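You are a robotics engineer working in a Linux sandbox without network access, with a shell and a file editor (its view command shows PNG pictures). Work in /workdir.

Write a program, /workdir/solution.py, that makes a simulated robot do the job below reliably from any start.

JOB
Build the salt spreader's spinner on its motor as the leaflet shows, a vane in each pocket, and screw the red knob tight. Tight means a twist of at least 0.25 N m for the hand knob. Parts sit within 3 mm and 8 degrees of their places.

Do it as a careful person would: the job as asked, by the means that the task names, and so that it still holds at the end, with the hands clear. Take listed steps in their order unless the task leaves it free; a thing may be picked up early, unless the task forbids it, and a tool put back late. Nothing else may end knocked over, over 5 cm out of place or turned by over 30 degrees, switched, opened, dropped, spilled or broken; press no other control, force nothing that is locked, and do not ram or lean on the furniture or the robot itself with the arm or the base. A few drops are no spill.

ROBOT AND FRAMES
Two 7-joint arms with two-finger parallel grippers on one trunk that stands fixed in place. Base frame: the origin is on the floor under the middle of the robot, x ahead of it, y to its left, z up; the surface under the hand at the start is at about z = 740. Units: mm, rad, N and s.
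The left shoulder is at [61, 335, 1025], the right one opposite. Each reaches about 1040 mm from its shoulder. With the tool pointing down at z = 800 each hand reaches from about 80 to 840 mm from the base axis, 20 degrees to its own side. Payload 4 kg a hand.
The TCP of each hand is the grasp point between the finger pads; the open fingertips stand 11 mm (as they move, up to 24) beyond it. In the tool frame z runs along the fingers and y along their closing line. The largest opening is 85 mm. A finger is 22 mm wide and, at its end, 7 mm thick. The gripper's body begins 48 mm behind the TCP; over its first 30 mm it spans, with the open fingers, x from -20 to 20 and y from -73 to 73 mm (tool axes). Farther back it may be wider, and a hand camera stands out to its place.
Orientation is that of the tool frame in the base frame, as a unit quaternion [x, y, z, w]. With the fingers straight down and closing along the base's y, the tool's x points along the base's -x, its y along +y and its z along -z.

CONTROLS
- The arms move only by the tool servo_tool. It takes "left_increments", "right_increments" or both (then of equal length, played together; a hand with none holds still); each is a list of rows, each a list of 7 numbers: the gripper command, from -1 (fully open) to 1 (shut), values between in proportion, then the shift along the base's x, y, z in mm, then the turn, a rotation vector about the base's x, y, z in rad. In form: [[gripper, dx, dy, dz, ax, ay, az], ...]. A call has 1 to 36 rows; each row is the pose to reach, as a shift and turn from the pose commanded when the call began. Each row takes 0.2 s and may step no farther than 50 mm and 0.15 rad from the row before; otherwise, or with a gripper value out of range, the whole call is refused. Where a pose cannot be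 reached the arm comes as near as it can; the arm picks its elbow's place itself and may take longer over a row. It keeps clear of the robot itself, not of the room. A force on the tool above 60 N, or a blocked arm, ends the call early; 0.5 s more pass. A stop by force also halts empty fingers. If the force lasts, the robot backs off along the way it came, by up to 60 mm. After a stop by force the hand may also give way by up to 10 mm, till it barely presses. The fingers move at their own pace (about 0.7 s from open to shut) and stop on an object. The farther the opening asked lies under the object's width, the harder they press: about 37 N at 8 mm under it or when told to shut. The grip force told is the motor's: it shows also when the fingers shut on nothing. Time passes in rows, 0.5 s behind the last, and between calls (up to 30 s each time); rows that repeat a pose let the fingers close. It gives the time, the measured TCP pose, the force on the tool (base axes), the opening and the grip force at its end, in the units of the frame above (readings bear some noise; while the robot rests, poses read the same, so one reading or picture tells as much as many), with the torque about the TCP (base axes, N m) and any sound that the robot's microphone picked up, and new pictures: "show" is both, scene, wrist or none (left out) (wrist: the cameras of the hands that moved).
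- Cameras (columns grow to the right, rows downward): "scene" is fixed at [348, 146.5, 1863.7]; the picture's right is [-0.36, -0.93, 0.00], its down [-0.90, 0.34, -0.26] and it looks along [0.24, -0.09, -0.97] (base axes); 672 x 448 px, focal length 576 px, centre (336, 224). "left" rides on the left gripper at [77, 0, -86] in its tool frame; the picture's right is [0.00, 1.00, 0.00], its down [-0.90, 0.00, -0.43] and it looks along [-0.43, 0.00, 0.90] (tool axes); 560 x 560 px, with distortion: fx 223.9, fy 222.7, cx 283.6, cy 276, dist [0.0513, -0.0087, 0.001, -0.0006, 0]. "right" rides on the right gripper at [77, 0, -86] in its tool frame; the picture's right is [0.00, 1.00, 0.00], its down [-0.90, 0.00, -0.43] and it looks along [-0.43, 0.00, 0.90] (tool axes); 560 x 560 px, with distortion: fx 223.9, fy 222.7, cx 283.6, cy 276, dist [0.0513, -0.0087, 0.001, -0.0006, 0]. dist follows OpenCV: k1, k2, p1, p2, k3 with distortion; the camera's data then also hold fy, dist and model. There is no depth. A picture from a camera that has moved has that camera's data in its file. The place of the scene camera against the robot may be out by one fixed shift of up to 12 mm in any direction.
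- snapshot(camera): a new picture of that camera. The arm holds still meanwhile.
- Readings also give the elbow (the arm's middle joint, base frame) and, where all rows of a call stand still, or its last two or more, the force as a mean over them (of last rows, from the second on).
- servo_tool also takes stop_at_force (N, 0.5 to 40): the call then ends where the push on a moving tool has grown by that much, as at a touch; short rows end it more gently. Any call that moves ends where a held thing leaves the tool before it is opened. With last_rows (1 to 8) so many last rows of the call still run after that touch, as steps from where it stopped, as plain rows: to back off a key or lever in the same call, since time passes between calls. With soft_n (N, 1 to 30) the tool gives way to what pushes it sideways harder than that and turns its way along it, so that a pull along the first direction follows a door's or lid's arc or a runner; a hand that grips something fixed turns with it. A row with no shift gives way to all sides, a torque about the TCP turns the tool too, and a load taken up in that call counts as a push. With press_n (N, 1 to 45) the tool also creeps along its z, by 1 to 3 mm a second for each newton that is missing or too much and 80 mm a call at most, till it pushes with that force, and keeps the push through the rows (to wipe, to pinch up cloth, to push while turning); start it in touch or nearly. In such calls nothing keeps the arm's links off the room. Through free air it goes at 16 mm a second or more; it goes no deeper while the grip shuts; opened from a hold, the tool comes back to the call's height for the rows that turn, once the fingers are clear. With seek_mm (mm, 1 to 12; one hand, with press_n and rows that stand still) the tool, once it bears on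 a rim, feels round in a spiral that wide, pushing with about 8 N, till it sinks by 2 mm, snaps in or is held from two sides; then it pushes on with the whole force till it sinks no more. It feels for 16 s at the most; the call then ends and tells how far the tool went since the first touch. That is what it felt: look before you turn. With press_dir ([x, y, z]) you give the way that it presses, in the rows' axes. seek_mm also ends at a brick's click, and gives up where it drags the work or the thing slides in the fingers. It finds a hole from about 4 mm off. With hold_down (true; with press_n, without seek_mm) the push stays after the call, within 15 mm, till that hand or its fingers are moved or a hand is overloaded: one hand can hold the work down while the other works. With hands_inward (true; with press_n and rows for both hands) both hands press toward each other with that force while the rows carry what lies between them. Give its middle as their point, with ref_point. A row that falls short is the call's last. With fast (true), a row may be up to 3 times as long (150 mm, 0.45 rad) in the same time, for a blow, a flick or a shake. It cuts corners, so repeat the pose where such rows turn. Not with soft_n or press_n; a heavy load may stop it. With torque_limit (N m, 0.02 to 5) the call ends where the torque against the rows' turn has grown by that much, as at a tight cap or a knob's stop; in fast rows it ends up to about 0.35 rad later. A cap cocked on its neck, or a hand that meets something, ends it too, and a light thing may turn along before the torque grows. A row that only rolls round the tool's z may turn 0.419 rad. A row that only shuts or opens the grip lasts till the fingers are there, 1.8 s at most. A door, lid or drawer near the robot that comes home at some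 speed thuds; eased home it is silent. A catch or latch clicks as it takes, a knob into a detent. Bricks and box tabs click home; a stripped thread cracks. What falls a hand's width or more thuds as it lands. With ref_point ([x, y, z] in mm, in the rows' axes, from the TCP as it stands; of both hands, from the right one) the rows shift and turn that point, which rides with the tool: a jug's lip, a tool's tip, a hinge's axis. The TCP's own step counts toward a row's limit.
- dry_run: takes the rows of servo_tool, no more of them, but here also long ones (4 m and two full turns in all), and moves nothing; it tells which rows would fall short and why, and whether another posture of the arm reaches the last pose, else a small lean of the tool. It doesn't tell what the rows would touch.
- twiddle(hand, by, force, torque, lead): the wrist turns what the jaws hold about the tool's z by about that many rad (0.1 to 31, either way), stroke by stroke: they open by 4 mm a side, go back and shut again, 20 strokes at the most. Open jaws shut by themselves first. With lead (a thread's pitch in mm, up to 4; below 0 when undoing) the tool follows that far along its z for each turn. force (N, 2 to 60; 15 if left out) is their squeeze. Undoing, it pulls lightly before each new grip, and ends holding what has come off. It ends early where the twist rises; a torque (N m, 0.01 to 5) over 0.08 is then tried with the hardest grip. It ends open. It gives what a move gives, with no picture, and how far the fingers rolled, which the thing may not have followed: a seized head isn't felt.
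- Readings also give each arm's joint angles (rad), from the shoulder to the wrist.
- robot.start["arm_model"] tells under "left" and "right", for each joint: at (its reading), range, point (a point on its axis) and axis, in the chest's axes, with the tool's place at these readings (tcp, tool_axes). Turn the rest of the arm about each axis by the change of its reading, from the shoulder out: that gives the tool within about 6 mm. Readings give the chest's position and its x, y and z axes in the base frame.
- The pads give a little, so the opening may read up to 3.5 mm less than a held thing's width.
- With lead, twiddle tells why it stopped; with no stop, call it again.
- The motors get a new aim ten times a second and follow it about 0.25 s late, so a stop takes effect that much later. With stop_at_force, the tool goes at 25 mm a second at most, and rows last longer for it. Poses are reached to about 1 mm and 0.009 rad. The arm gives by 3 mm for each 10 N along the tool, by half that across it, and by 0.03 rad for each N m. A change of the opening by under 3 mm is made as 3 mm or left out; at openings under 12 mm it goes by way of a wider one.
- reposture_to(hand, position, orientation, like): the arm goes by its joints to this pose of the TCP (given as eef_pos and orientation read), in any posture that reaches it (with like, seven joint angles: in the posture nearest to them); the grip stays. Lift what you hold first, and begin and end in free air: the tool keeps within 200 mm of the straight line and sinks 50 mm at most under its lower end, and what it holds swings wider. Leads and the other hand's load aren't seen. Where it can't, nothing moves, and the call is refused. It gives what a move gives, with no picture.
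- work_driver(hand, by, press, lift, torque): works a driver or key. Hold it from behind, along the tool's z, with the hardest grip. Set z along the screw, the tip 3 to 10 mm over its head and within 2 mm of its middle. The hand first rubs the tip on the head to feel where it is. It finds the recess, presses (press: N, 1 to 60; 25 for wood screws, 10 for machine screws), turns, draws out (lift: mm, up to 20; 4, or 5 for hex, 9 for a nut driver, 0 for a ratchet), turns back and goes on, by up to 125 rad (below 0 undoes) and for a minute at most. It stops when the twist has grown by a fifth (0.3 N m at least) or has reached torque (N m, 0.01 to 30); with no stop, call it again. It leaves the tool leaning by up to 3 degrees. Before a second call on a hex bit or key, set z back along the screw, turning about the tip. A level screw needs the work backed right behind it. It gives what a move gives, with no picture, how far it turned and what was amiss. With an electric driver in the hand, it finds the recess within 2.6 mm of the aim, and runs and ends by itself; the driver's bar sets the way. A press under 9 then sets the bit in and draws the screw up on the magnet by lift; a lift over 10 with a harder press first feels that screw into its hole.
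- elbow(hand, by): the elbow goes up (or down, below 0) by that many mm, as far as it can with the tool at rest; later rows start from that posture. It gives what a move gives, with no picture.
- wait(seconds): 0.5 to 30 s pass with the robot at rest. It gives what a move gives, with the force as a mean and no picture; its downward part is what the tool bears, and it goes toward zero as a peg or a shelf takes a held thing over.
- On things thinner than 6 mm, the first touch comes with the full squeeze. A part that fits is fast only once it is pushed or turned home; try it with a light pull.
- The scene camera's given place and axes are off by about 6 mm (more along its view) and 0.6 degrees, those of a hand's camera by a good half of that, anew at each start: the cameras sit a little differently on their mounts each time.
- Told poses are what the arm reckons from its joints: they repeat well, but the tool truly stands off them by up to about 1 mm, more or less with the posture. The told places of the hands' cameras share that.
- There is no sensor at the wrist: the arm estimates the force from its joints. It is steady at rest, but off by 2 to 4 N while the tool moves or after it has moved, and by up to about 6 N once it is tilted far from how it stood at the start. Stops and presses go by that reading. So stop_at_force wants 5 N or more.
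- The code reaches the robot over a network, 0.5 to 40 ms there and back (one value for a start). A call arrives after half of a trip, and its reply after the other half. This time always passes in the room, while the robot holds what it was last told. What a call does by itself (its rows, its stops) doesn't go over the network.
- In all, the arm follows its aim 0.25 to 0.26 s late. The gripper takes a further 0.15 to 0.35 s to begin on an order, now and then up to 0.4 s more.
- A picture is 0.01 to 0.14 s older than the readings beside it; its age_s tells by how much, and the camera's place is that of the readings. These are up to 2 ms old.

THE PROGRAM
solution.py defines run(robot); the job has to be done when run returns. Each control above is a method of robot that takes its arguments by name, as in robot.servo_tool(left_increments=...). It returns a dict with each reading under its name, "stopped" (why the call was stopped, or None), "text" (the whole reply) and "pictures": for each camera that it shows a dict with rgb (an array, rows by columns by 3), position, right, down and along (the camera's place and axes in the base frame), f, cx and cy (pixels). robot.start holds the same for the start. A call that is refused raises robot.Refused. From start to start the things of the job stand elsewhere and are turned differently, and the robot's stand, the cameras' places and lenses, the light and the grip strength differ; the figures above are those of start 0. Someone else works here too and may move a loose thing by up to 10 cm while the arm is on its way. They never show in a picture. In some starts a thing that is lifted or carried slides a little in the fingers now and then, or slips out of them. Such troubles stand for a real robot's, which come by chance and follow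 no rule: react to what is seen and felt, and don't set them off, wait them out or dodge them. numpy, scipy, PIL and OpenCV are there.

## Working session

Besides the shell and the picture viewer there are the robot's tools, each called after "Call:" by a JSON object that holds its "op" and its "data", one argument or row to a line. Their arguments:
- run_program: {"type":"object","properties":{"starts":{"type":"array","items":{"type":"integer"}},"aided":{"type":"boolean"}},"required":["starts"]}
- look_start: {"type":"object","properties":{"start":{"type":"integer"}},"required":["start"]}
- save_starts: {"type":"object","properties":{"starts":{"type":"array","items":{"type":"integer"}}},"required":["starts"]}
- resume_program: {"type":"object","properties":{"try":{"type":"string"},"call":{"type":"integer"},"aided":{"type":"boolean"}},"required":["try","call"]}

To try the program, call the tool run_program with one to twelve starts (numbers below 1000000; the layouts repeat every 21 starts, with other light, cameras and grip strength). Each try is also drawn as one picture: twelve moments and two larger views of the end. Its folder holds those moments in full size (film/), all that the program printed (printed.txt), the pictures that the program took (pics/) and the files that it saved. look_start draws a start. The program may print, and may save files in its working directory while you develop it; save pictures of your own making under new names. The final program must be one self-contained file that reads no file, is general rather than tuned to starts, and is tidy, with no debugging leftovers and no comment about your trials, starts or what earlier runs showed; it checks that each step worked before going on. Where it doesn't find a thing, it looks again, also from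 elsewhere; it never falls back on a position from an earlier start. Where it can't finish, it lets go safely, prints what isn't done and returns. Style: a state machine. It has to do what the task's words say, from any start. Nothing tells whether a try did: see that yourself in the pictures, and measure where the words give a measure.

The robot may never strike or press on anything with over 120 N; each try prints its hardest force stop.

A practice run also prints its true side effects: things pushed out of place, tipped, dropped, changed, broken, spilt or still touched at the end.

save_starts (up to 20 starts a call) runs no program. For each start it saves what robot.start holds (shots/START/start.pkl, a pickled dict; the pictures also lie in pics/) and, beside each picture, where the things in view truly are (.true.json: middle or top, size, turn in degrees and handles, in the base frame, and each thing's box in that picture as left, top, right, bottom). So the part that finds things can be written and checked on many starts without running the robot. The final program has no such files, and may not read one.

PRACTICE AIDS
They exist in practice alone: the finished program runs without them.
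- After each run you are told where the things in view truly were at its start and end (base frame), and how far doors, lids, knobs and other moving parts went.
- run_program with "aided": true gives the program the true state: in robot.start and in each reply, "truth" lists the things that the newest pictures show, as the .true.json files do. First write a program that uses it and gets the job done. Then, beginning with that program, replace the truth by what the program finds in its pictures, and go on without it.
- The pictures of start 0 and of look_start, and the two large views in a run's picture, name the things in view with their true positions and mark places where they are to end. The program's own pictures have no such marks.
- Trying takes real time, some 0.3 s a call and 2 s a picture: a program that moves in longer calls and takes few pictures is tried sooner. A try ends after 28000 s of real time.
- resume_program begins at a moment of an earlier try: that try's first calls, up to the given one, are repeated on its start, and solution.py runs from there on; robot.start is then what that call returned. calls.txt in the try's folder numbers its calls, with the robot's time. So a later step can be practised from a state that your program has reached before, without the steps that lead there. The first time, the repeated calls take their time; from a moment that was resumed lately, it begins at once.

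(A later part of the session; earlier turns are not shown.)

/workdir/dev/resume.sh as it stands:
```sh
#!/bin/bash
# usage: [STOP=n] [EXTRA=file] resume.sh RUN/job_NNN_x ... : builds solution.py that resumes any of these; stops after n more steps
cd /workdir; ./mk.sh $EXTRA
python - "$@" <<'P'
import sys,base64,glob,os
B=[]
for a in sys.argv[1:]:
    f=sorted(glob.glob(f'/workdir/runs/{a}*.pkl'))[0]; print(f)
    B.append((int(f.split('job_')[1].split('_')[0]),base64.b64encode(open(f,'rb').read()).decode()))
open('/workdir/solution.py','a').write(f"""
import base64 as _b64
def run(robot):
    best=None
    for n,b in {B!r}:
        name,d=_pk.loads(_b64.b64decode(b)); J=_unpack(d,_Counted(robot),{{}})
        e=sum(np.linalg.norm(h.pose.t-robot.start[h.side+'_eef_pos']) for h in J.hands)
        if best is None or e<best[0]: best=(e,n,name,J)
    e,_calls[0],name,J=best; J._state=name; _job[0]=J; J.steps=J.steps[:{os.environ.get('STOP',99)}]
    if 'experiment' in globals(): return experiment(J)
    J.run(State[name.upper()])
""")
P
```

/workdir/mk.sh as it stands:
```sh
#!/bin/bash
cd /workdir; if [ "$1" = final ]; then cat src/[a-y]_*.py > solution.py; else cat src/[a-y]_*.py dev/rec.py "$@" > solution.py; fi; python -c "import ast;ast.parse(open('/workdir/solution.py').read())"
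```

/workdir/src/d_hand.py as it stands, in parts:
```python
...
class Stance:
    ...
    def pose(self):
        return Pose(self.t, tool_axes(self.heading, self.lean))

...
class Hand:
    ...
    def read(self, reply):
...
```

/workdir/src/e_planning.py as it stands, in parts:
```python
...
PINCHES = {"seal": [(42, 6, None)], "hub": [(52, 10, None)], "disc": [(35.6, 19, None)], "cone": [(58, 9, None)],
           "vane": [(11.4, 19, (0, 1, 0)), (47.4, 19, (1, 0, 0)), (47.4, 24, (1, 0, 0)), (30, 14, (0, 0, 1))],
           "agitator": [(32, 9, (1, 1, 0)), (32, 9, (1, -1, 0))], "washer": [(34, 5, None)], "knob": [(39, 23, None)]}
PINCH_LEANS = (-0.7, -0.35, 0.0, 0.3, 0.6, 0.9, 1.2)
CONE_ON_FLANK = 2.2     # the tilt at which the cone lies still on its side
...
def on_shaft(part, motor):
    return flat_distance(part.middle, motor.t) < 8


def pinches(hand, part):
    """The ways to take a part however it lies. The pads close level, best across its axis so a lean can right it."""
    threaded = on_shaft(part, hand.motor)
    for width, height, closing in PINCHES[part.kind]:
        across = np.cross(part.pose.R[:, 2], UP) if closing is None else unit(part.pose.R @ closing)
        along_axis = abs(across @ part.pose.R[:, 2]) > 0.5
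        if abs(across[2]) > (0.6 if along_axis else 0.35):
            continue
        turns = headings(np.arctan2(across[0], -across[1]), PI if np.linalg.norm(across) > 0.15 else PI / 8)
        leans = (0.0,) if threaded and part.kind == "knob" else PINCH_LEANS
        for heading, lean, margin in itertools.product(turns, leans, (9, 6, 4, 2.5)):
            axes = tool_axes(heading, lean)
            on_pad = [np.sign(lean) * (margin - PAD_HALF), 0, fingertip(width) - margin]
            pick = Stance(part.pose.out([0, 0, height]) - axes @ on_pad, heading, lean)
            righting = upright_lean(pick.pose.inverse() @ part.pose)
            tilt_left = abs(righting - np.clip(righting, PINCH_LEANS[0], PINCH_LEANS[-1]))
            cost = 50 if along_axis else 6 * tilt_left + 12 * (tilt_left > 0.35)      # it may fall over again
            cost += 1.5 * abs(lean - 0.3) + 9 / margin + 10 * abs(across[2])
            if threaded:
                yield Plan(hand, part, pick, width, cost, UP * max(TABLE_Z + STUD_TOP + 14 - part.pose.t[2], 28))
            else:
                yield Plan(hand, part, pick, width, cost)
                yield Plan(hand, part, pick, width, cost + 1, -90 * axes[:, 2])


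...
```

Call:
{"op": "run_program", "data": {
  "starts": [68,71,74,75,76,77],
  "aided": true
}}

```text
start 68: the program ran to its end; ended at 1258 s after 515 calls; force stops 0; side effects: none; picture: runs/041_start68/film.png
truly, at the start (base frame, mm): shaft seal middle [477.0, -95.0, 745.0], turned -90.0 degrees; drive hub middle [462.0, -212.0, 750.0], turned -58.0 degrees; spinner disc middle [589.0, 274.0, 752.0], turned -95.0 degrees; spinner vane middle [548.0, -40.0, 754.0], turned 20.0 degrees; spinner vane middle [767.0, -242.0, 754.0], turned 20.0 degrees; spinner vane middle [617.0, -279.0, 754.0], turned 1.0 degrees; spinner vane middle [612.0, -219.0, 754.0], turned 13.0 degrees; clamp cone middle [607.0, -396.0, 757.0], turned -85.0 degrees; salt agitator middle [735.0, -137.0, 749.0], turned -82.0 degrees; thrust washer middle [849.0, -312.0, 744.0], turned -91.0 degrees; hand knob middle [509.0, 36.0, 755.0], turned -119.0 degrees
truly, at the end (base frame, mm): spinner disc middle [660.0, 0.0, 827.0], turned -90.0 degrees; spinner vane middle [717.0, 1.0, 832.0], turned 0.0 degrees; spinner vane middle [604.0, 0.0, 832.0], turned 0.0 degrees; spinner vane middle [661.0, -56.0, 832.0], turned 90.0 degrees; spinner vane middle [661.0, 57.0, 832.0], turned 90.0 degrees; clamp cone middle [660.0, 1.0, 841.0], turned -85.0 degrees; salt agitator middle [660.0, 0.0, 867.0], turned -92.0 degrees; thrust washer middle [660.0, 0.0, 880.0], turned -76.0 degrees; hand knob middle [660.0, 0.0, 899.0], turned 152.0 degrees
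CARRY: dropped vane 1
found vane [ 783. -209.  746.] t99 s0.75.
found vane [ 510. -303.  748.] t98 s0.67.
found vane [ 510. -318.  755.] t1 s0.76.
CARRY: dropped vane 3
found vane [667. -85. 755.] t177 s0.64.
found vane [ 625. -104.  755.] t3 s0.85.
CARRY: dropped vane 4
found vane [ 510. -285.  755.] t0 s0.76.
The spinner is built and its knob is tight.

start 71: the program ran to its end; ended at 1092 s after 463 calls; force stops 0; side effects: none; picture: runs/041_start71/film.png
truly, at the start (base frame, mm): shaft seal middle [493.0, -64.0, 745.0], turned -91.0 degrees; drive hub middle [430.0, -189.0, 750.0], turned -82.0 degrees; spinner disc middle [588.0, 264.0, 752.0], turned -88.0 degrees; spinner vane middle [619.0, -100.0, 754.0], turned -32.0 degrees; spinner vane middle [744.0, -170.0, 754.0], turned 15.0 degrees; spinner vane middle [569.0, -217.0, 754.0], turned 15.0 degrees; spinner vane middle [749.0, -362.0, 754.0], turned 12.0 degrees; clamp cone middle [519.0, -319.0, 757.0], turned -77.0 degrees; salt agitator middle [727.0, -88.0, 749.0], turned -57.0 degrees; thrust washer middle [669.0, -179.0, 744.0], turned -60.0 degrees; hand knob middle [604.0, 75.0, 755.0], turned -87.0 degrees
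truly, at the end (base frame, mm): spinner disc middle [660.0, 0.0, 827.0], turned -89.0 degrees; spinner vane middle [661.0, -56.0, 832.0], turned 91.0 degrees; spinner vane middle [660.0, 56.0, 832.0], turned 91.0 degrees; spinner vane middle [716.0, 1.0, 832.0], turned 1.0 degrees; spinner vane middle [604.0, -1.0, 832.0], turned -180.0 degrees; clamp cone middle [661.0, 0.0, 841.0], turned -92.0 degrees; salt agitator middle [660.0, 0.0, 867.0], turned -88.0 degrees; thrust washer middle [661.0, -1.0, 880.0], turned -89.0 degrees; hand knob middle [660.0, 0.0, 899.0], turned 109.0 degrees
CARRY: dropped hub
found hub [547. -92. 750.] t1 s0.96.
CARRY: dropped vane 3
found vane [563.   3. 838.] t2 s0.72.
found vane [469. 380. 753.] t1 s0.61.
CARRY: dropped vane 4
found vane [ 515. -170.  754.] t2 s0.69.
CARRY: dropped washer
found washer [ 654. -137.  744.] t0 s1.00.
The spinner is built and its knob is tight.

start 74: the program ran to its end; ended at 1592 s after 706 calls; force stops 0; side effects: none; picture: runs/041_start74/film.png
truly, at the start (base frame, mm): shaft seal middle [542.0, -121.0, 745.0], turned -82.0 degrees; drive hub middle [438.0, -189.0, 750.0], turned -108.0 degrees; spinner disc middle [616.0, 285.0, 752.0], turned -48.0 degrees; spinner vane middle [672.0, -99.0, 754.0], turned 10.0 degrees; spinner vane middle [569.0, -215.0, 754.0], turned 3.0 degrees; spinner vane middle [636.0, -274.0, 754.0], turned -15.0 degrees; spinner vane middle [646.0, -333.0, 754.0], turned -26.0 degrees; clamp cone middle [533.0, -321.0, 757.0], turned -120.0 degrees; salt agitator middle [750.0, -211.0, 749.0], turned -36.0 degrees; thrust washer middle [858.0, -224.0, 744.0], turned -100.0 degrees; hand knob middle [639.0, 94.0, 755.0], turned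 -92.0 degrees
truly, at the end (base frame, mm): spinner disc middle [660.0, 0.0, 827.0], turned 0.0 degrees; spinner vane middle [394.0, 440.0, 754.0], turned 120.0 degrees; spinner vane middle [629.0, -127.0, 754.0], turned 2.0 degrees; spinner vane middle [661.0, 56.0, 832.0], turned 90.0 degrees; spinner vane middle [717.0, 0.0, 832.0], turned 0.0 degrees; clamp cone middle [533.0, -321.0, 757.0], turned -120.0 degrees; salt agitator middle [750.0, -211.0, 749.0], turned -36.0 degrees; thrust washer middle [858.0, -224.0, 744.0], turned -100.0 degrees; hand knob middle [556.0, 123.0, 755.0], turned -97.0 degrees
The knob is not where it was.
CARRY: dropped vane 1
found vane [ 629. -128.  754.] t2 s0.74.
CARRY: dropped vane 2
found vane [ 644. -187.  754.] t3 s0.83.
CARRY: dropped vane 3
found vane [522. -17. 754.] t176 s0.79.
found vane [497.   5. 753.] t178 s0.68.
found vane [431. 295. 754.] t179 s0.78.
found vane [432. 283. 754.] t179 s0.79.
found vane [432. 283. 754.] t179 s0.78.
found vane [432. 281. 754.] t178 s0.77.
found vane [432. 277. 754.] t179 s0.82.
found vane [433. 284. 754.] t179 s0.82.
found vane [394. 410. 754.] t178 s0.74.
found vane [433. 334. 754.] t179 s0.75.
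found vane [431. 282. 754.] t179 s0.81.
found vane [396. 408. 754.] t178 s0.72.
found vane [431. 328. 754.] t179 s0.79.
found vane [432. 275. 755.] t179 s0.74.
CARRY: the right hand did not get through: out of reach
found vane [407. 390. 754.] t180 s0.77.
found vane [394. 441. 754.] t177 s0.72.
Not done: vane 3, vane 4, cone, agitator, washer, knob

start 75: the program ran to its end; ended at 1210 s after 505 calls; force stops 0; side effects: none; picture: runs/041_start75/film.png
truly, at the start (base frame, mm): shaft seal middle [551.0, -153.0, 745.0], turned -82.0 degrees; drive hub middle [480.0, -209.0, 750.0], turned -97.0 degrees; spinner disc middle [586.0, 267.0, 752.0], turned -77.0 degrees; spinner vane middle [538.0, -95.0, 754.0], turned 14.0 degrees; spinner vane middle [656.0, -95.0, 754.0], turned -7.0 degrees; spinner vane middle [631.0, -169.0, 754.0], turned 2.0 degrees; spinner vane middle [617.0, -211.0, 754.0], turned -15.0 degrees; clamp cone middle [481.0, -287.0, 757.0], turned -97.0 degrees; salt agitator middle [755.0, -224.0, 749.0], turned -76.0 degrees; thrust washer middle [612.0, -332.0, 744.0], turned -108.0 degrees; hand knob middle [477.0, -10.0, 755.0], turned -55.0 degrees
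truly, at the end (base frame, mm): spinner disc middle [660.0, 0.0, 827.0], turned -90.0 degrees; spinner vane middle [717.0, 1.0, 832.0], turned 0.0 degrees; spinner vane middle [661.0, -56.0, 832.0], turned 90.0 degrees; spinner vane middle [604.0, 0.0, 832.0], turned -180.0 degrees; spinner vane middle [660.0, 57.0, 832.0], turned -89.0 degrees; clamp cone middle [661.0, 0.0, 841.0], turned -93.0 degrees; salt agitator middle [660.0, 0.0, 867.0], turned -88.0 degrees; thrust washer middle [660.0, -1.0, 880.0], turned -132.0 degrees; hand knob middle [660.0, 0.0, 899.0], turned -119.0 degrees
CARRY: dropped hub
found hub [ 561. -166.  766.] t90 s0.75.
found hub [ 580. -271.  750.] t1 s0.93.
CARRY: dropped vane 2
found vane [ 630. -170.  753.] t3 s0.77.
CARRY: dropped vane 3
found vane [ 625. -152.  746.] t98 s0.69.
found vane [ 580. -269.  754.] t2 s0.65.
CARRY: dropped vane 4
found vane [ 521. -194.  754.] t2 s0.71.
CARRY: dropped washer
found washer [ 619. -111.  744.] t1 s1.00.
The spinner is built and its knob is tight.

start 76: the program ran to its end; ended at 1466 s after 605 calls; force stops 0; side effects: none; picture: runs/041_start76/film.png
truly, at the start (base frame, mm): shaft seal middle [634.0, -165.0, 745.0], turned -75.0 degrees; drive hub middle [411.0, -118.0, 750.0], turned -107.0 degrees; spinner disc middle [587.0, 305.0, 752.0], turned -91.0 degrees; spinner vane middle [523.0, -82.0, 754.0], turned 15.0 degrees; spinner vane middle [748.0, -250.0, 754.0], turned -8.0 degrees; spinner vane middle [612.0, -255.0, 754.0], turned 6.0 degrees; spinner vane middle [582.0, -296.0, 754.0], turned 12.0 degrees; clamp cone middle [467.0, -338.0, 757.0], turned -114.0 degrees; salt agitator middle [755.0, -185.0, 749.0], turned -82.0 degrees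; thrust washer middle [682.0, -316.0, 744.0], turned -71.0 degrees; hand knob middle [652.0, 165.0, 755.0], turned -88.0 degrees
truly, at the end (base frame, mm): spinner disc middle [660.0, 0.0, 827.0], turned -89.0 degrees; spinner vane middle [604.0, -1.0, 832.0], turned 2.0 degrees; spinner vane middle [716.0, 1.0, 832.0], turned 1.0 degrees; spinner vane middle [662.0, -56.0, 832.0], turned 91.0 degrees; spinner vane middle [658.0, 56.0, 832.0], turned 92.0 degrees; clamp cone middle [660.0, 0.0, 841.0], turned -143.0 degrees; salt agitator middle [660.0, 0.0, 867.0], turned -92.0 degrees; thrust washer middle [661.0, 0.0, 880.0], turned -76.0 degrees; hand knob middle [660.0, 0.0, 899.0], turned -151.0 degrees
CARRY: dropped seal
found seal [ 626. -143.  745.] t0 s0.84.
CARRY: dropped vane 1
found vane [610. -61. 837.] t2 s0.67.
found vane [ 611. -254.  754.] t2 s0.75.
found vane [ 695. -416.  754.] t2 s0.76.
CARRY: dropped vane 2
found vane [615. -31. 837.] t1 s0.63.
found vane [ 611. -254.  753.] t4 s0.75.
found vane [ 592. -380.  754.] t3 s0.77.
CARRY: dropped vane 3
found vane [ 609. -128.  753.] t3 s0.81.
CARRY: dropped vane 4
found vane [669. -71. 830.] t95 s0.63.
found vane [ 591. -395.  746.] t97 s0.78.
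found vane [ 600. -380.  754.] t3 s0.69.
found washer [ 627. -319.  744.] t0 s1.00.
The spinner is built and its knob is tight.

start 77: the program ran to its end; ended at 1359 s after 566 calls; force stops 0; side effects: none; picture: runs/041_start77/film.png
truly, at the start (base frame, mm): shaft seal middle [509.0, -141.0, 745.0], turned -89.0 degrees; drive hub middle [515.0, -229.0, 750.0], turned -105.0 degrees; spinner disc middle [628.0, 291.0, 752.0], turned -69.0 degrees; spinner vane middle [626.0, -151.0, 754.0], turned 3.0 degrees; spinner vane middle [715.0, -120.0, 754.0], turned 24.0 degrees; spinner vane middle [674.0, -189.0, 754.0], turned 4.0 degrees; spinner vane middle [636.0, -314.0, 754.0], turned 10.0 degrees; clamp cone middle [628.0, -386.0, 757.0], turned -63.0 degrees; salt agitator middle [763.0, -211.0, 749.0], turned -70.0 degrees; thrust washer middle [858.0, -273.0, 744.0], turned -81.0 degrees; hand knob middle [598.0, 83.0, 755.0], turned -94.0 degrees
truly, at the end (base frame, mm): spinner disc middle [660.0, 0.0, 827.0], turned -90.0 degrees; spinner vane middle [661.0, -56.0, 832.0], turned 90.0 degrees; spinner vane middle [716.0, 0.0, 832.0], turned 0.0 degrees; spinner vane middle [604.0, 1.0, 832.0], turned 0.0 degrees; spinner vane middle [661.0, 56.0, 832.0], turned 90.0 degrees; clamp cone middle [661.0, 0.0, 841.0], turned -63.0 degrees; salt agitator middle [660.0, 0.0, 867.0], turned -91.0 degrees; thrust washer middle [660.0, 0.0, 880.0], turned -90.0 degrees; hand knob middle [660.0, 0.0, 899.0], turned -84.0 degrees
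CARRY: dropped vane 2
found vane [ 659. -101.  747.] t97 s0.70.
found vane [ 725. -140.  747.] t98 s0.67.
found vane [ 481. -378.  754.] t3 s0.66.
CARRY: dropped vane 4
found vane [ 638. -251.  747.] t98 s0.73.
found vane [ 482. -377.  754.] t1 s0.69.
CARRY: dropped washer
found washer [ 801. -195.  744.] t0 s1.00.
CARRY: dropped knob
found knob [723. 222. 755.] t180 s0.87.
found knob [627. 358. 759.] t73 s0.82.
found knob [621. 369. 756.] t0 s0.83.
The spinner is built and its knob is tight.
```

```bash
cd /workdir; python - <<'E'
p='src/e_planning.py'
s=open(p).read()
s=s.replace("PINCH_LEANS = (","BY_ITS_FOOT = (69, 2, (1, 0, 0))        # the pinch that lays an upturned vane on its side\nPINCH_LEANS = (",1)
old='''    threaded = on_shaft(part, hand.motor)
    for width, height, closing in PINCHES[part.kind]:
'''
new='''    threaded, upturned = on_shaft(part, hand.motor), part.kind == "vane" and part.pose.tilt > 2.6
    for width, height, closing in PINCHES[part.kind] + [BY_ITS_FOOT] * upturned:
'''
assert old in s; s=s.replace(old,new)
old="9 / margin + 10 * abs(across[2])\n"
new="9 / margin + 10 * abs(across[2]) + 12 * (upturned and width < 60)\n"
assert old in s; s=s.replace(old,new)
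open(p,'w').write(s)
E
./mk.sh; (cd dev; python tlean.py 2>&1 | sed -n 9,22p); grep -n -A2 "^found vane .* t17[6-9]" runs/041_start74/log.txt | grep -E "found|CHOOSE" | head -8;  n=$(grep -n "^CARRY: .*out of reach" runs/041_start74/log.txt | head -1 | cut -d: -f1); sed -n "$((n-16)),$((n+16))p" runs/041_start74/log.txt | cut -c1-290; grep -n -A2 "^found vane .* t17[6-9]" runs/041_start68/log.txt | grep -E "found|CHOOSE"
```

```text
upside down / lying on the table
3.1 0 (570, 380) APPROACH left 69 22.0 1.2 -> -0.7 tilt 71
3.1 0 (600, -270) APPROACH right 69 22.0 1.2 -> -0.7 tilt 71
3.1 0.8 (570, 380) APPROACH left 69 21.8 1.2 -> -0.7 tilt 71
3.1 0.8 (600, -270) APPROACH right 69 22.6 -0.7 -> 1.2 tilt 71
3.1 1.6 (570, 380) APPROACH left 69 23.7 -0.35 -> 1.2 tilt 91
3.1 1.6 (600, -270) APPROACH right 69 23.7 -0.35 -> 1.2 tilt 91
3.1 2.4 (570, 380) APPROACH left 69 22.6 -0.7 -> 1.2 tilt 71
3.1 2.4 (600, -270) APPROACH right 69 23.5 -0.35 -> 1.2 tilt 91
3.1 -1.0 (570, 380) APPROACH left 69 24.0 -0.35 -> 1.2 tilt 91
3.1 -1.0 (600, -270) APPROACH right 69 23.5 -0.35 -> 1.2 tilt 91
3.1 -2.0 (570, 380) APPROACH left 69 23.6 -0.35 -> 1.2 tilt 91
3.1 -2.0 (600, -270) APPROACH right 69 23.9 -0.35 -> 1.2 tilt 91
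1.6 0 (570, 380) APPROACH left 47.4 3.8 -0.35 -> 1.2 tilt 4
326:found vane [522. -17. 754.] t176 s0.79.
328-CHOOSE @236 [vane 3]
355:found vane [497.   5. 753.] t178 s0.68.
357-CHOOSE @259 [vane 3]
395:found vane [431. 295. 754.] t179 s0.78.
397-CHOOSE @290 [vane 3]
434:found vane [432. 283. 754.] t179 s0.79.
436-CHOOSE @320 [vane 3]
found vane [432. 275. 755.] t179 s0.74.
  cpu 11.3
CHOOSE @635 [vane 3]
  plan right vane [432.46 275.16 768.61] h=1.57 l=0.60 cost=37.9 w=11.4 away=[ 0.  0. 55.] spot=[430. 350. 740.]
APPROACH @635 [vane 3]
    l t=1416 n=7 [ 369.9  399.6 1010. ] h=-2.40 l=0.10 err=[-0.1 -0.4  0. ] F=[ 1.6 -1.8  0.4] gap=85.1 sq=0.0 tq=0.0 j=[-0.44 -0.03  1.25  2.66]  
    r t=1418 n=2 [ 369.7 -399.8 1010.1] h=2.41 l=0.10 err=[-0.3  0.2  0.1] F=[1.  0.5 0. ] gap=24.5 sq=0.0 tq=0.02 j=[-0.87  0.07  1.25  2.55]  
    r t=1422 n=19 [431.4 269.7 822.7] h=1.58 l=0.60 err=[-0.8   0.42  0.15] F=[-0.1 -0.3 -0.4] gap=24.5 sq=0.1 tq=-0.08 j=[ 0.6  -0.09  0.4   0.86]  
    look 186 true [433.0, 274.0, 754.0] yaw -90.0 tilt 180 | mine [432.26 275.41 754.61] 90.2 tilt 178.7
GRASP @639 [vane 3]
    r t=1423 n=3 [431.7 269.5 805.8] h=1.58 l=0.60 err=[-0.5   0.22 -0.25] F=[-0.5 -0.1  0.1] gap=24.5 sq=0.0 tq=0.03 j=[ 0.6  -0.09  0.37  0.87]  
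    r t=1425 n=9 [432.  269.5 767.6] h=1.58 l=0.60 err=[-0.2   0.22  0.05] F=[ 0.2 -1.2  0.1] gap=24.5 sq=0.1 tq=0.03 j=[ 0.59 -0.07  0.3   0.89] {'stop_at_force': 10} 
    r t=1427 n=2 [432.  269.5 767.6] h=1.58 l=0.60 err=[-0.2   0.22  0.05] F=[ 0.1 -1.3  0.1] gap=13.7 sq=24.9 tq=0.02 j=[ 0.59 -0.07  0.3   0.89]  
    r t=1428 n=6 [432.  269.7 822.3] h=1.58 l=0.60 err=[-0.2   0.42 -0.25] F=[-0.2 -1.7  0.2] gap=13.7 sq=25.1 tq=0.02 j=[ 0.6  -0.08  0.4   0.85]  
CARRY @643 [vane 3]
    r t=1438 n=32 [399.2 276.8 833.7] h=-0.54 l=0.10 err=[-13.88 -43.72  -0.73] F=[1.8 0.2 1.3] gap=13.7 sq=24.8 tq=0.0 j=[ 0.91  1.14  1.61 -1.92]  right hand out of reach, approached as far as the arm can: row 24 (row 24: the arm would meet the other arm; short by 2.0 mm and 0.122 rad)
CARRY: the right hand did not get through: out of reach
RECOVER @644 [vane 3]
    r t=1438 n=4 [399.5 277.2 834.5] h=-0.54 l=0.10 err=[  0.3   0.4 -29.2] F=[1.6 0.3 1.4] gap=13.7 sq=24.7 tq=-0.01 j=[ 0.91  1.14  1.61 -1.92]  right hand out of reach, approached as far as the arm can: row 1 (row 1: the arm would meet the other arm; short by 10.0 mm and 0.0 rad)
CARRY @645 [vane 3]
    r t=1445 n=32 [ 372.8 -332.9  900.6] h=-0.54 l=0.10 err=[-0.15 -0.62  0.29] F=[ 1.4  0.6 -0.6] gap=13.7 sq=24.6 tq=-0.03 j=[-0.96  1.02  1.23 -1.73]  
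    r t=1448 n=11 [ 369.8 -400.3 1009.8] h=-0.54 l=0.10 err=[-0.2 -0.3 -0.2] F=[ 0.2  0.7 -0.1] gap=13.7 sq=24.8 tq=0.01 j=[-1.26  0.85  1.55 -1.41]  
    r t=1466 n=29 [417.2 206.2 868.8] h=-0.37 l=-0.54 err=[-0.1   0.35  0.25] F=[0.1 0.  1.5] gap=13.7 sq=24.8 tq=-0.11 j=[ 0.7  -0.32  1.6  -1.15]  
    r t=1468 n=8 [428.7 351.9 834.3] h=-1.04 l=-0.70 err=[-0.07 -0.24 -0.13] F=[-0.9 -2.   0.4] gap=13.7 sq=24.8 tq=-0.3 j=[ 0.77 -0.55  1.08 -1.64]  
SET_DOWN @650 [vane 3]
    r t=1469 n=2 [429.2 352.8 819.5] h=-1.04 l=-0.70 err=[0.44 0.67 0.07] F=[-1.  -1.3  0.4] gap=13.7 sq=24.1 tq=-0.28 j=[ 0.77 -0.55  1.07 -1.62]  
    r t=1472 n=12 [428.8 352.6 778.8] h=-1.04 l=-0.70 err=[ 0.04  0.47 -0.13] F=[-0.8 -0.4  1.1] gap=13.7 sq=25.0 tq=-0.1 j=[ 0.77 -0.56  1.02 -1.58] {'stop_at_force': 8} 
    r t=1474 n=2 [428.8 352.6 778.9] h=-1.04 l=-0.70 err=[ 0.04  0.47 -0.03] F=[-0.9 -0.5  1.2] gap=24.5 sq=0.0 tq=-0.11 j=[ 0.77 -0.56  1.02 -1.58]  
    r t=1476 n=2 [428.8 352.6 778.9] h=-1.04 l=-0.70 err=[ 0.04  0.47 -0.03] F=[-0.9 -0.3  1.3] gap=85.1 sq=0.2 tq=-0.11 j=[ 0.77 -0.56  1.02 -1.58]  
    r t=1477 n=5 [428.9 353.2 834.6] h=-1.04 l=-0.70 err=[0.1 0.6 0.7] F=[-0.8 -0.8  0.4] gap=85.1 sq=0.0 tq=-0.31 j=[ 0.77 -0.55  1.09 -1.64]  
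SEARCH @655 [vane 3]
    r t=1482 n=23 [ 381.8 -243.7  974. ] h=1.70 l=-0.07 err=[-0.39  0.47  0.29] F=[0.3 0.  1.1] gap=85.1 sq=0.0 tq=-0.07 j=[-0.28  0.23  1.08  1.16]  
    r t=1484 n=7 [ 369.7 -399.9 1009.7] h=2.41 l=0.10 err=[-0.3  0.1 -0.3] F=[1.  0.4 0.4] gap=85.1 sq=0.1 tq=0.11 j=[-1.19  0.25  1.29  2.33]  
411:found vane [667. -85. 755.] t177 s0.64.
413-CHOOSE @313 [vane 3]
```

```bash
cd /workdir; STOP=1 EXTRA=dev/h_model.py dev/resume.sh 041_start74/job_236_choose 041_start68/job_313_choose; sed -n 234,238p runs/041_start74/calls.txt; sed -n 311,315p runs/041_start68/calls.txt
```

```text
/workdir/runs/041_start74/job_236_choose.pkl
/workdir/runs/041_start68/job_313_choose.pkl
234 472.5 s snapshot
235 478.8 s servo_tool
236 478.8 s snapshot
237 489.1 s servo_tool
238 495.6 s servo_tool
311 660.2 s snapshot
312 664.5 s servo_tool
313 664.5 s snapshot
314 677.1 s servo_tool
315 683.5 s servo_tool
```

Call:
{"op": "resume_program", "data": {
  "try": "041_start74",
  "call": 236,
  "aided": true
}}

```text
start 74: the program ran to its end; ended at 690 s after 99 calls; force stops 0; side effects: none; picture: runs/042_start74/film.png
truly, at the start (base frame, mm): shaft seal middle [542.0, -121.0, 745.0], turned -82.0 degrees; drive hub middle [438.0, -189.0, 750.0], turned -108.0 degrees; spinner disc middle [616.0, 285.0, 752.0], turned -48.0 degrees; spinner vane middle [672.0, -99.0, 754.0], turned 10.0 degrees; spinner vane middle [569.0, -215.0, 754.0], turned 3.0 degrees; spinner vane middle [636.0, -274.0, 754.0], turned -15.0 degrees; spinner vane middle [646.0, -333.0, 754.0], turned -26.0 degrees; clamp cone middle [533.0, -321.0, 757.0], turned -120.0 degrees; salt agitator middle [750.0, -211.0, 749.0], turned -36.0 degrees; thrust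 washer middle [858.0, -224.0, 744.0], turned -100.0 degrees; hand knob middle [639.0, 94.0, 755.0], turned -92.0 degrees
truly, at the end (base frame, mm): spinner disc middle [660.0, 0.0, 827.0], turned 0.0 degrees; spinner vane middle [604.0, -1.0, 832.0], turned 180.0 degrees; spinner vane middle [629.0, -127.0, 754.0], turned 2.0 degrees; spinner vane middle [660.0, 56.0, 832.0], turned 90.0 degrees; spinner vane middle [716.0, 0.0, 832.0], turned 0.0 degrees; clamp cone middle [533.0, -321.0, 757.0], turned -120.0 degrees; salt agitator middle [750.0, -211.0, 749.0], turned -36.0 degrees; thrust washer middle [858.0, -224.0, 744.0], turned -100.0 degrees; hand knob middle [556.0, 123.0, 755.0], turned -97.0 degrees
found vane [424. 359. 747.] t91 s0.69.
found vane [428. 352. 754.] t0 s0.74.
The spinner is built and its knob is tight.
```

Call:
{"op": "resume_program", "data": {
  "try": "041_start68",
  "call": 313,
  "aided": true
}}

```text
start 68: the program ran to its end; ended at 772 s after 52 calls; force stops 0; side effects: none; picture: runs/043_start68/film.png
truly, at the start (base frame, mm): shaft seal middle [477.0, -95.0, 745.0], turned -90.0 degrees; drive hub middle [462.0, -212.0, 750.0], turned -58.0 degrees; spinner disc middle [589.0, 274.0, 752.0], turned -95.0 degrees; spinner vane middle [548.0, -40.0, 754.0], turned 20.0 degrees; spinner vane middle [767.0, -242.0, 754.0], turned 20.0 degrees; spinner vane middle [617.0, -279.0, 754.0], turned 1.0 degrees; spinner vane middle [612.0, -219.0, 754.0], turned 13.0 degrees; clamp cone middle [607.0, -396.0, 757.0], turned -85.0 degrees; salt agitator middle [735.0, -137.0, 749.0], turned -82.0 degrees; thrust washer middle [849.0, -312.0, 744.0], turned -91.0 degrees; hand knob middle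 [509.0, 36.0, 755.0], turned -119.0 degrees
truly, at the end (base frame, mm): shaft seal middle [660.0, 0.0, 790.0], turned -180.0 degrees; drive hub middle [660.0, 0.0, 805.0], turned -90.0 degrees; spinner disc middle [660.0, 0.0, 827.0], turned -90.0 degrees; spinner vane middle [716.0, 0.0, 832.0], turned -1.0 degrees; spinner vane middle [604.0, 1.0, 832.0], turned 0.0 degrees; spinner vane middle [667.0, -84.0, 754.0], turned 0.0 degrees; spinner vane middle [661.0, 57.0, 832.0], turned 90.0 degrees; clamp cone middle [607.0, -396.0, 757.0], turned -85.0 degrees; salt agitator middle [735.0, -138.0, 749.0], turned -83.0 degrees; thrust washer middle [849.0, -312.0, 744.0], turned -91.0 degrees; hand knob middle [509.0, 36.0, 755.0], turned -119.0 degrees
GRASP: the vane is not in the fingers
found vane [666. -83. 755.] t0 s0.63.
The spinner is built and its knob is tight.
```

```bash
cd /workdir; grep -E "look|^[A-Za-z]|plan" runs/043_start68/log.txt | cut -c1-200 | head -40; echo; n=$(grep -n "^CHOOSE @313" runs/041_start68/log.txt | cut -d: -f1); sed -n "$((n-6)),$((n+70))p" runs/041_start68/log.txt | grep -E "look|^[A-Za-z]|plan" | cut -c1-200
```

```text
CHOOSE @313 [vane 3]
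  plan right vane [667.28 -83.97 768.55] h=1.57 l=1.20 cost=23.3 w=69 away=[ -0.41 -83.88  32.61] spot=[ 620. -290.  740.]
APPROACH @313 [vane 3]
    look 1 true [679.0, -85.0, 754.0] yaw -1.0 tilt 0 | mine [667.34 -84.79 754.57] -0.3 tilt 176.6
GRASP @316 [vane 3]
GRASP: the vane is not in the fingers
RECOVER @319 [vane 3]
SEARCH @321 [vane 3]
    look 2 [([510.0, -318.0, 754.0], 180.0, 0), ([667.0, -84.0, 754.0], 0.0, 0)]
    look 3 [([510.0, -318.0, 754.0], 180.0, 0), ([667.0, -84.0, 754.0], 0.0, 0)]
    look 4 [([510.0, -318.0, 754.0], 180.0, 0), ([667.0, -84.0, 754.0], 0.0, 0)]
    look 5 [([510.0, -318.0, 754.0], 180.0, 0), ([667.0, -84.0, 754.0], 0.0, 0)]
    look 6 [([667.0, -84.0, 754.0], 0.0, 0)]
    look 7 [([667.0, -84.0, 754.0], 0.0, 0)]
    look 8 [([667.0, -84.0, 754.0], 0.0, 0)]
    look 9 [([667.0, -84.0, 754.0], 0.0, 0)]
found vane [666. -83. 755.] t0 s0.63.
CHOOSE @338 [vane 3]
  plan right vane [ 509.38 -319.26  740.  ] h=3.15 l=0.20 cost=2.8 w=11.4 away=[ 0.  0. 55.] spot=None
APPROACH @338 [vane 3]
    look 10 true [510.0, -318.0, 754.0] yaw 180.0 tilt 0 | mine [ 509.38 -319.26  754.  ] 0.4 tilt 0.0
GRASP @341 [vane 3]
    look 11 true [510.0, -318.0, 754.0] yaw 180.0 tilt 0 | mine [ 509.68 -317.48  754.  ] -0.0 tilt 0.0
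CARRY @346 [vane 3]
SEAT_VANE @348 [vane 3]
    look 12 true [605.0, 0.0, 855.0] yaw 0.0 tilt 0 | mine [603.49   0.73 854.49] 179.6 tilt 0.4
CHECK @357 [vane 3]
    look 13 true [604.0, 1.0, 832.0] yaw 0.0 tilt 0 | mine [602.45   1.14 830.63] 179.6 tilt 1.3
    look 14 true [604.0, 1.0, 832.0] yaw 0.0 tilt 0 | mine [602.45   1.14 830.63] 179.6 tilt 1.3
CHOOSE @363 []
FINISH @363 []
The spinner is built and its knob is tight.

    look 101 [([510.0, -318.0, 754.0], 180.0, 0), ([679.0, -85.0, 754.0], -1.0, 0)]
    look 102 [([510.0, -318.0, 754.0], 180.0, 0), ([679.0, -85.0, 754.0], -1.0, 0)]
found vane [667. -85. 755.] t177 s0.64.
CHOOSE @313 [vane 3]
  plan right vane [667.28 -83.97 768.55] h=1.57 l=1.20 cost=14.0 w=0.0 away=[ -0.   -83.88  32.61] spot=None
SHOVE @313 [vane 3]
SEARCH @318 [vane 3]
    look 103 [([510.0, -318.0, 754.0], 180.0, 0), ([626.0, -104.0, 754.0], -7.0, 0)]
    look 104 [([510.0, -318.0, 754.0], 180.0, 0), ([626.0, -104.0, 754.0], -7.0, 0)]
    look 105 [([510.0, -318.0, 754.0], 180.0, 0), ([626.0, -104.0, 754.0], -7.0, 0)]
    look 106 [([510.0, -318.0, 754.0], 180.0, 0), ([626.0, -104.0, 754.0], -7.0, 0)]
    look 107 [([626.0, -104.0, 754.0], -7.0, 0)]
    look 108 [([626.0, -104.0, 754.0], -7.0, 0)]
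    look 109 [([626.0, -104.0, 754.0], -7.0, 0)]
    look 110 [([626.0, -104.0, 754.0], -7.0, 0)]
found vane [ 625. -104.  755.] t3 s0.85.
CHOOSE @335 [vane 3]
  plan right vane [ 508.62 -317.21  740.  ] h=3.14 l=0.20 cost=2.8 w=11.4 away=[ 0.  0. 55.] spot=None
APPROACH @335 [vane 3]
    look 111 true [510.0, -318.0, 754.0] yaw 180.0 tilt 0 | mine [ 508.62 -317.21  754.  ] 0.1 tilt 0.0
GRASP @338 [vane 3]
    look 112 true [510.0, -318.0, 754.0] yaw 180.0 tilt 0 | mine [ 509.94 -317.39  754.  ] 0.1 tilt 0.0
CARRY @343 [vane 3]
SEAT_VANE @345 [vane 3]
    look 113 true [605.0, 0.0, 855.0] yaw 0.0 tilt 0 | mine [603.6    0.46 854.49] 179.8 tilt 0.2
CHECK @354 [vane 3]
    look 114 true [604.0, 1.0, 832.0] yaw -1.0 tilt 0 | mine [602.5    1.2  830.21] 179.3 tilt 1.4
    look 115 true [604.0, 1.0, 832.0] yaw -1.0 tilt 0 | mine [602.5    1.2  830.21] 179.3 tilt 1.4
CHOOSE @360 [vane 4]
  plan right vane [ 625.43 -103.17  740.  ] h=1.45 l=0.60 cost=2.9 w=47.4 away=[ -5.9  -50.47  74.28] spot=[ 450. -370.  740.]
APPROACH @360 [vane 4]
    look 116 true [626.0, -104.0, 754.0] yaw -7.0 tilt 0 | mine [ 625.43 -103.17  754.  ] -6.7 tilt 0.0
GRASP @364 [vane 4]
    look 117 true [626.0, -104.0, 754.0] yaw -7.0 tilt 0 | mine [ 624.81 -103.99  754.  ] -6.5 tilt 0.0
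```

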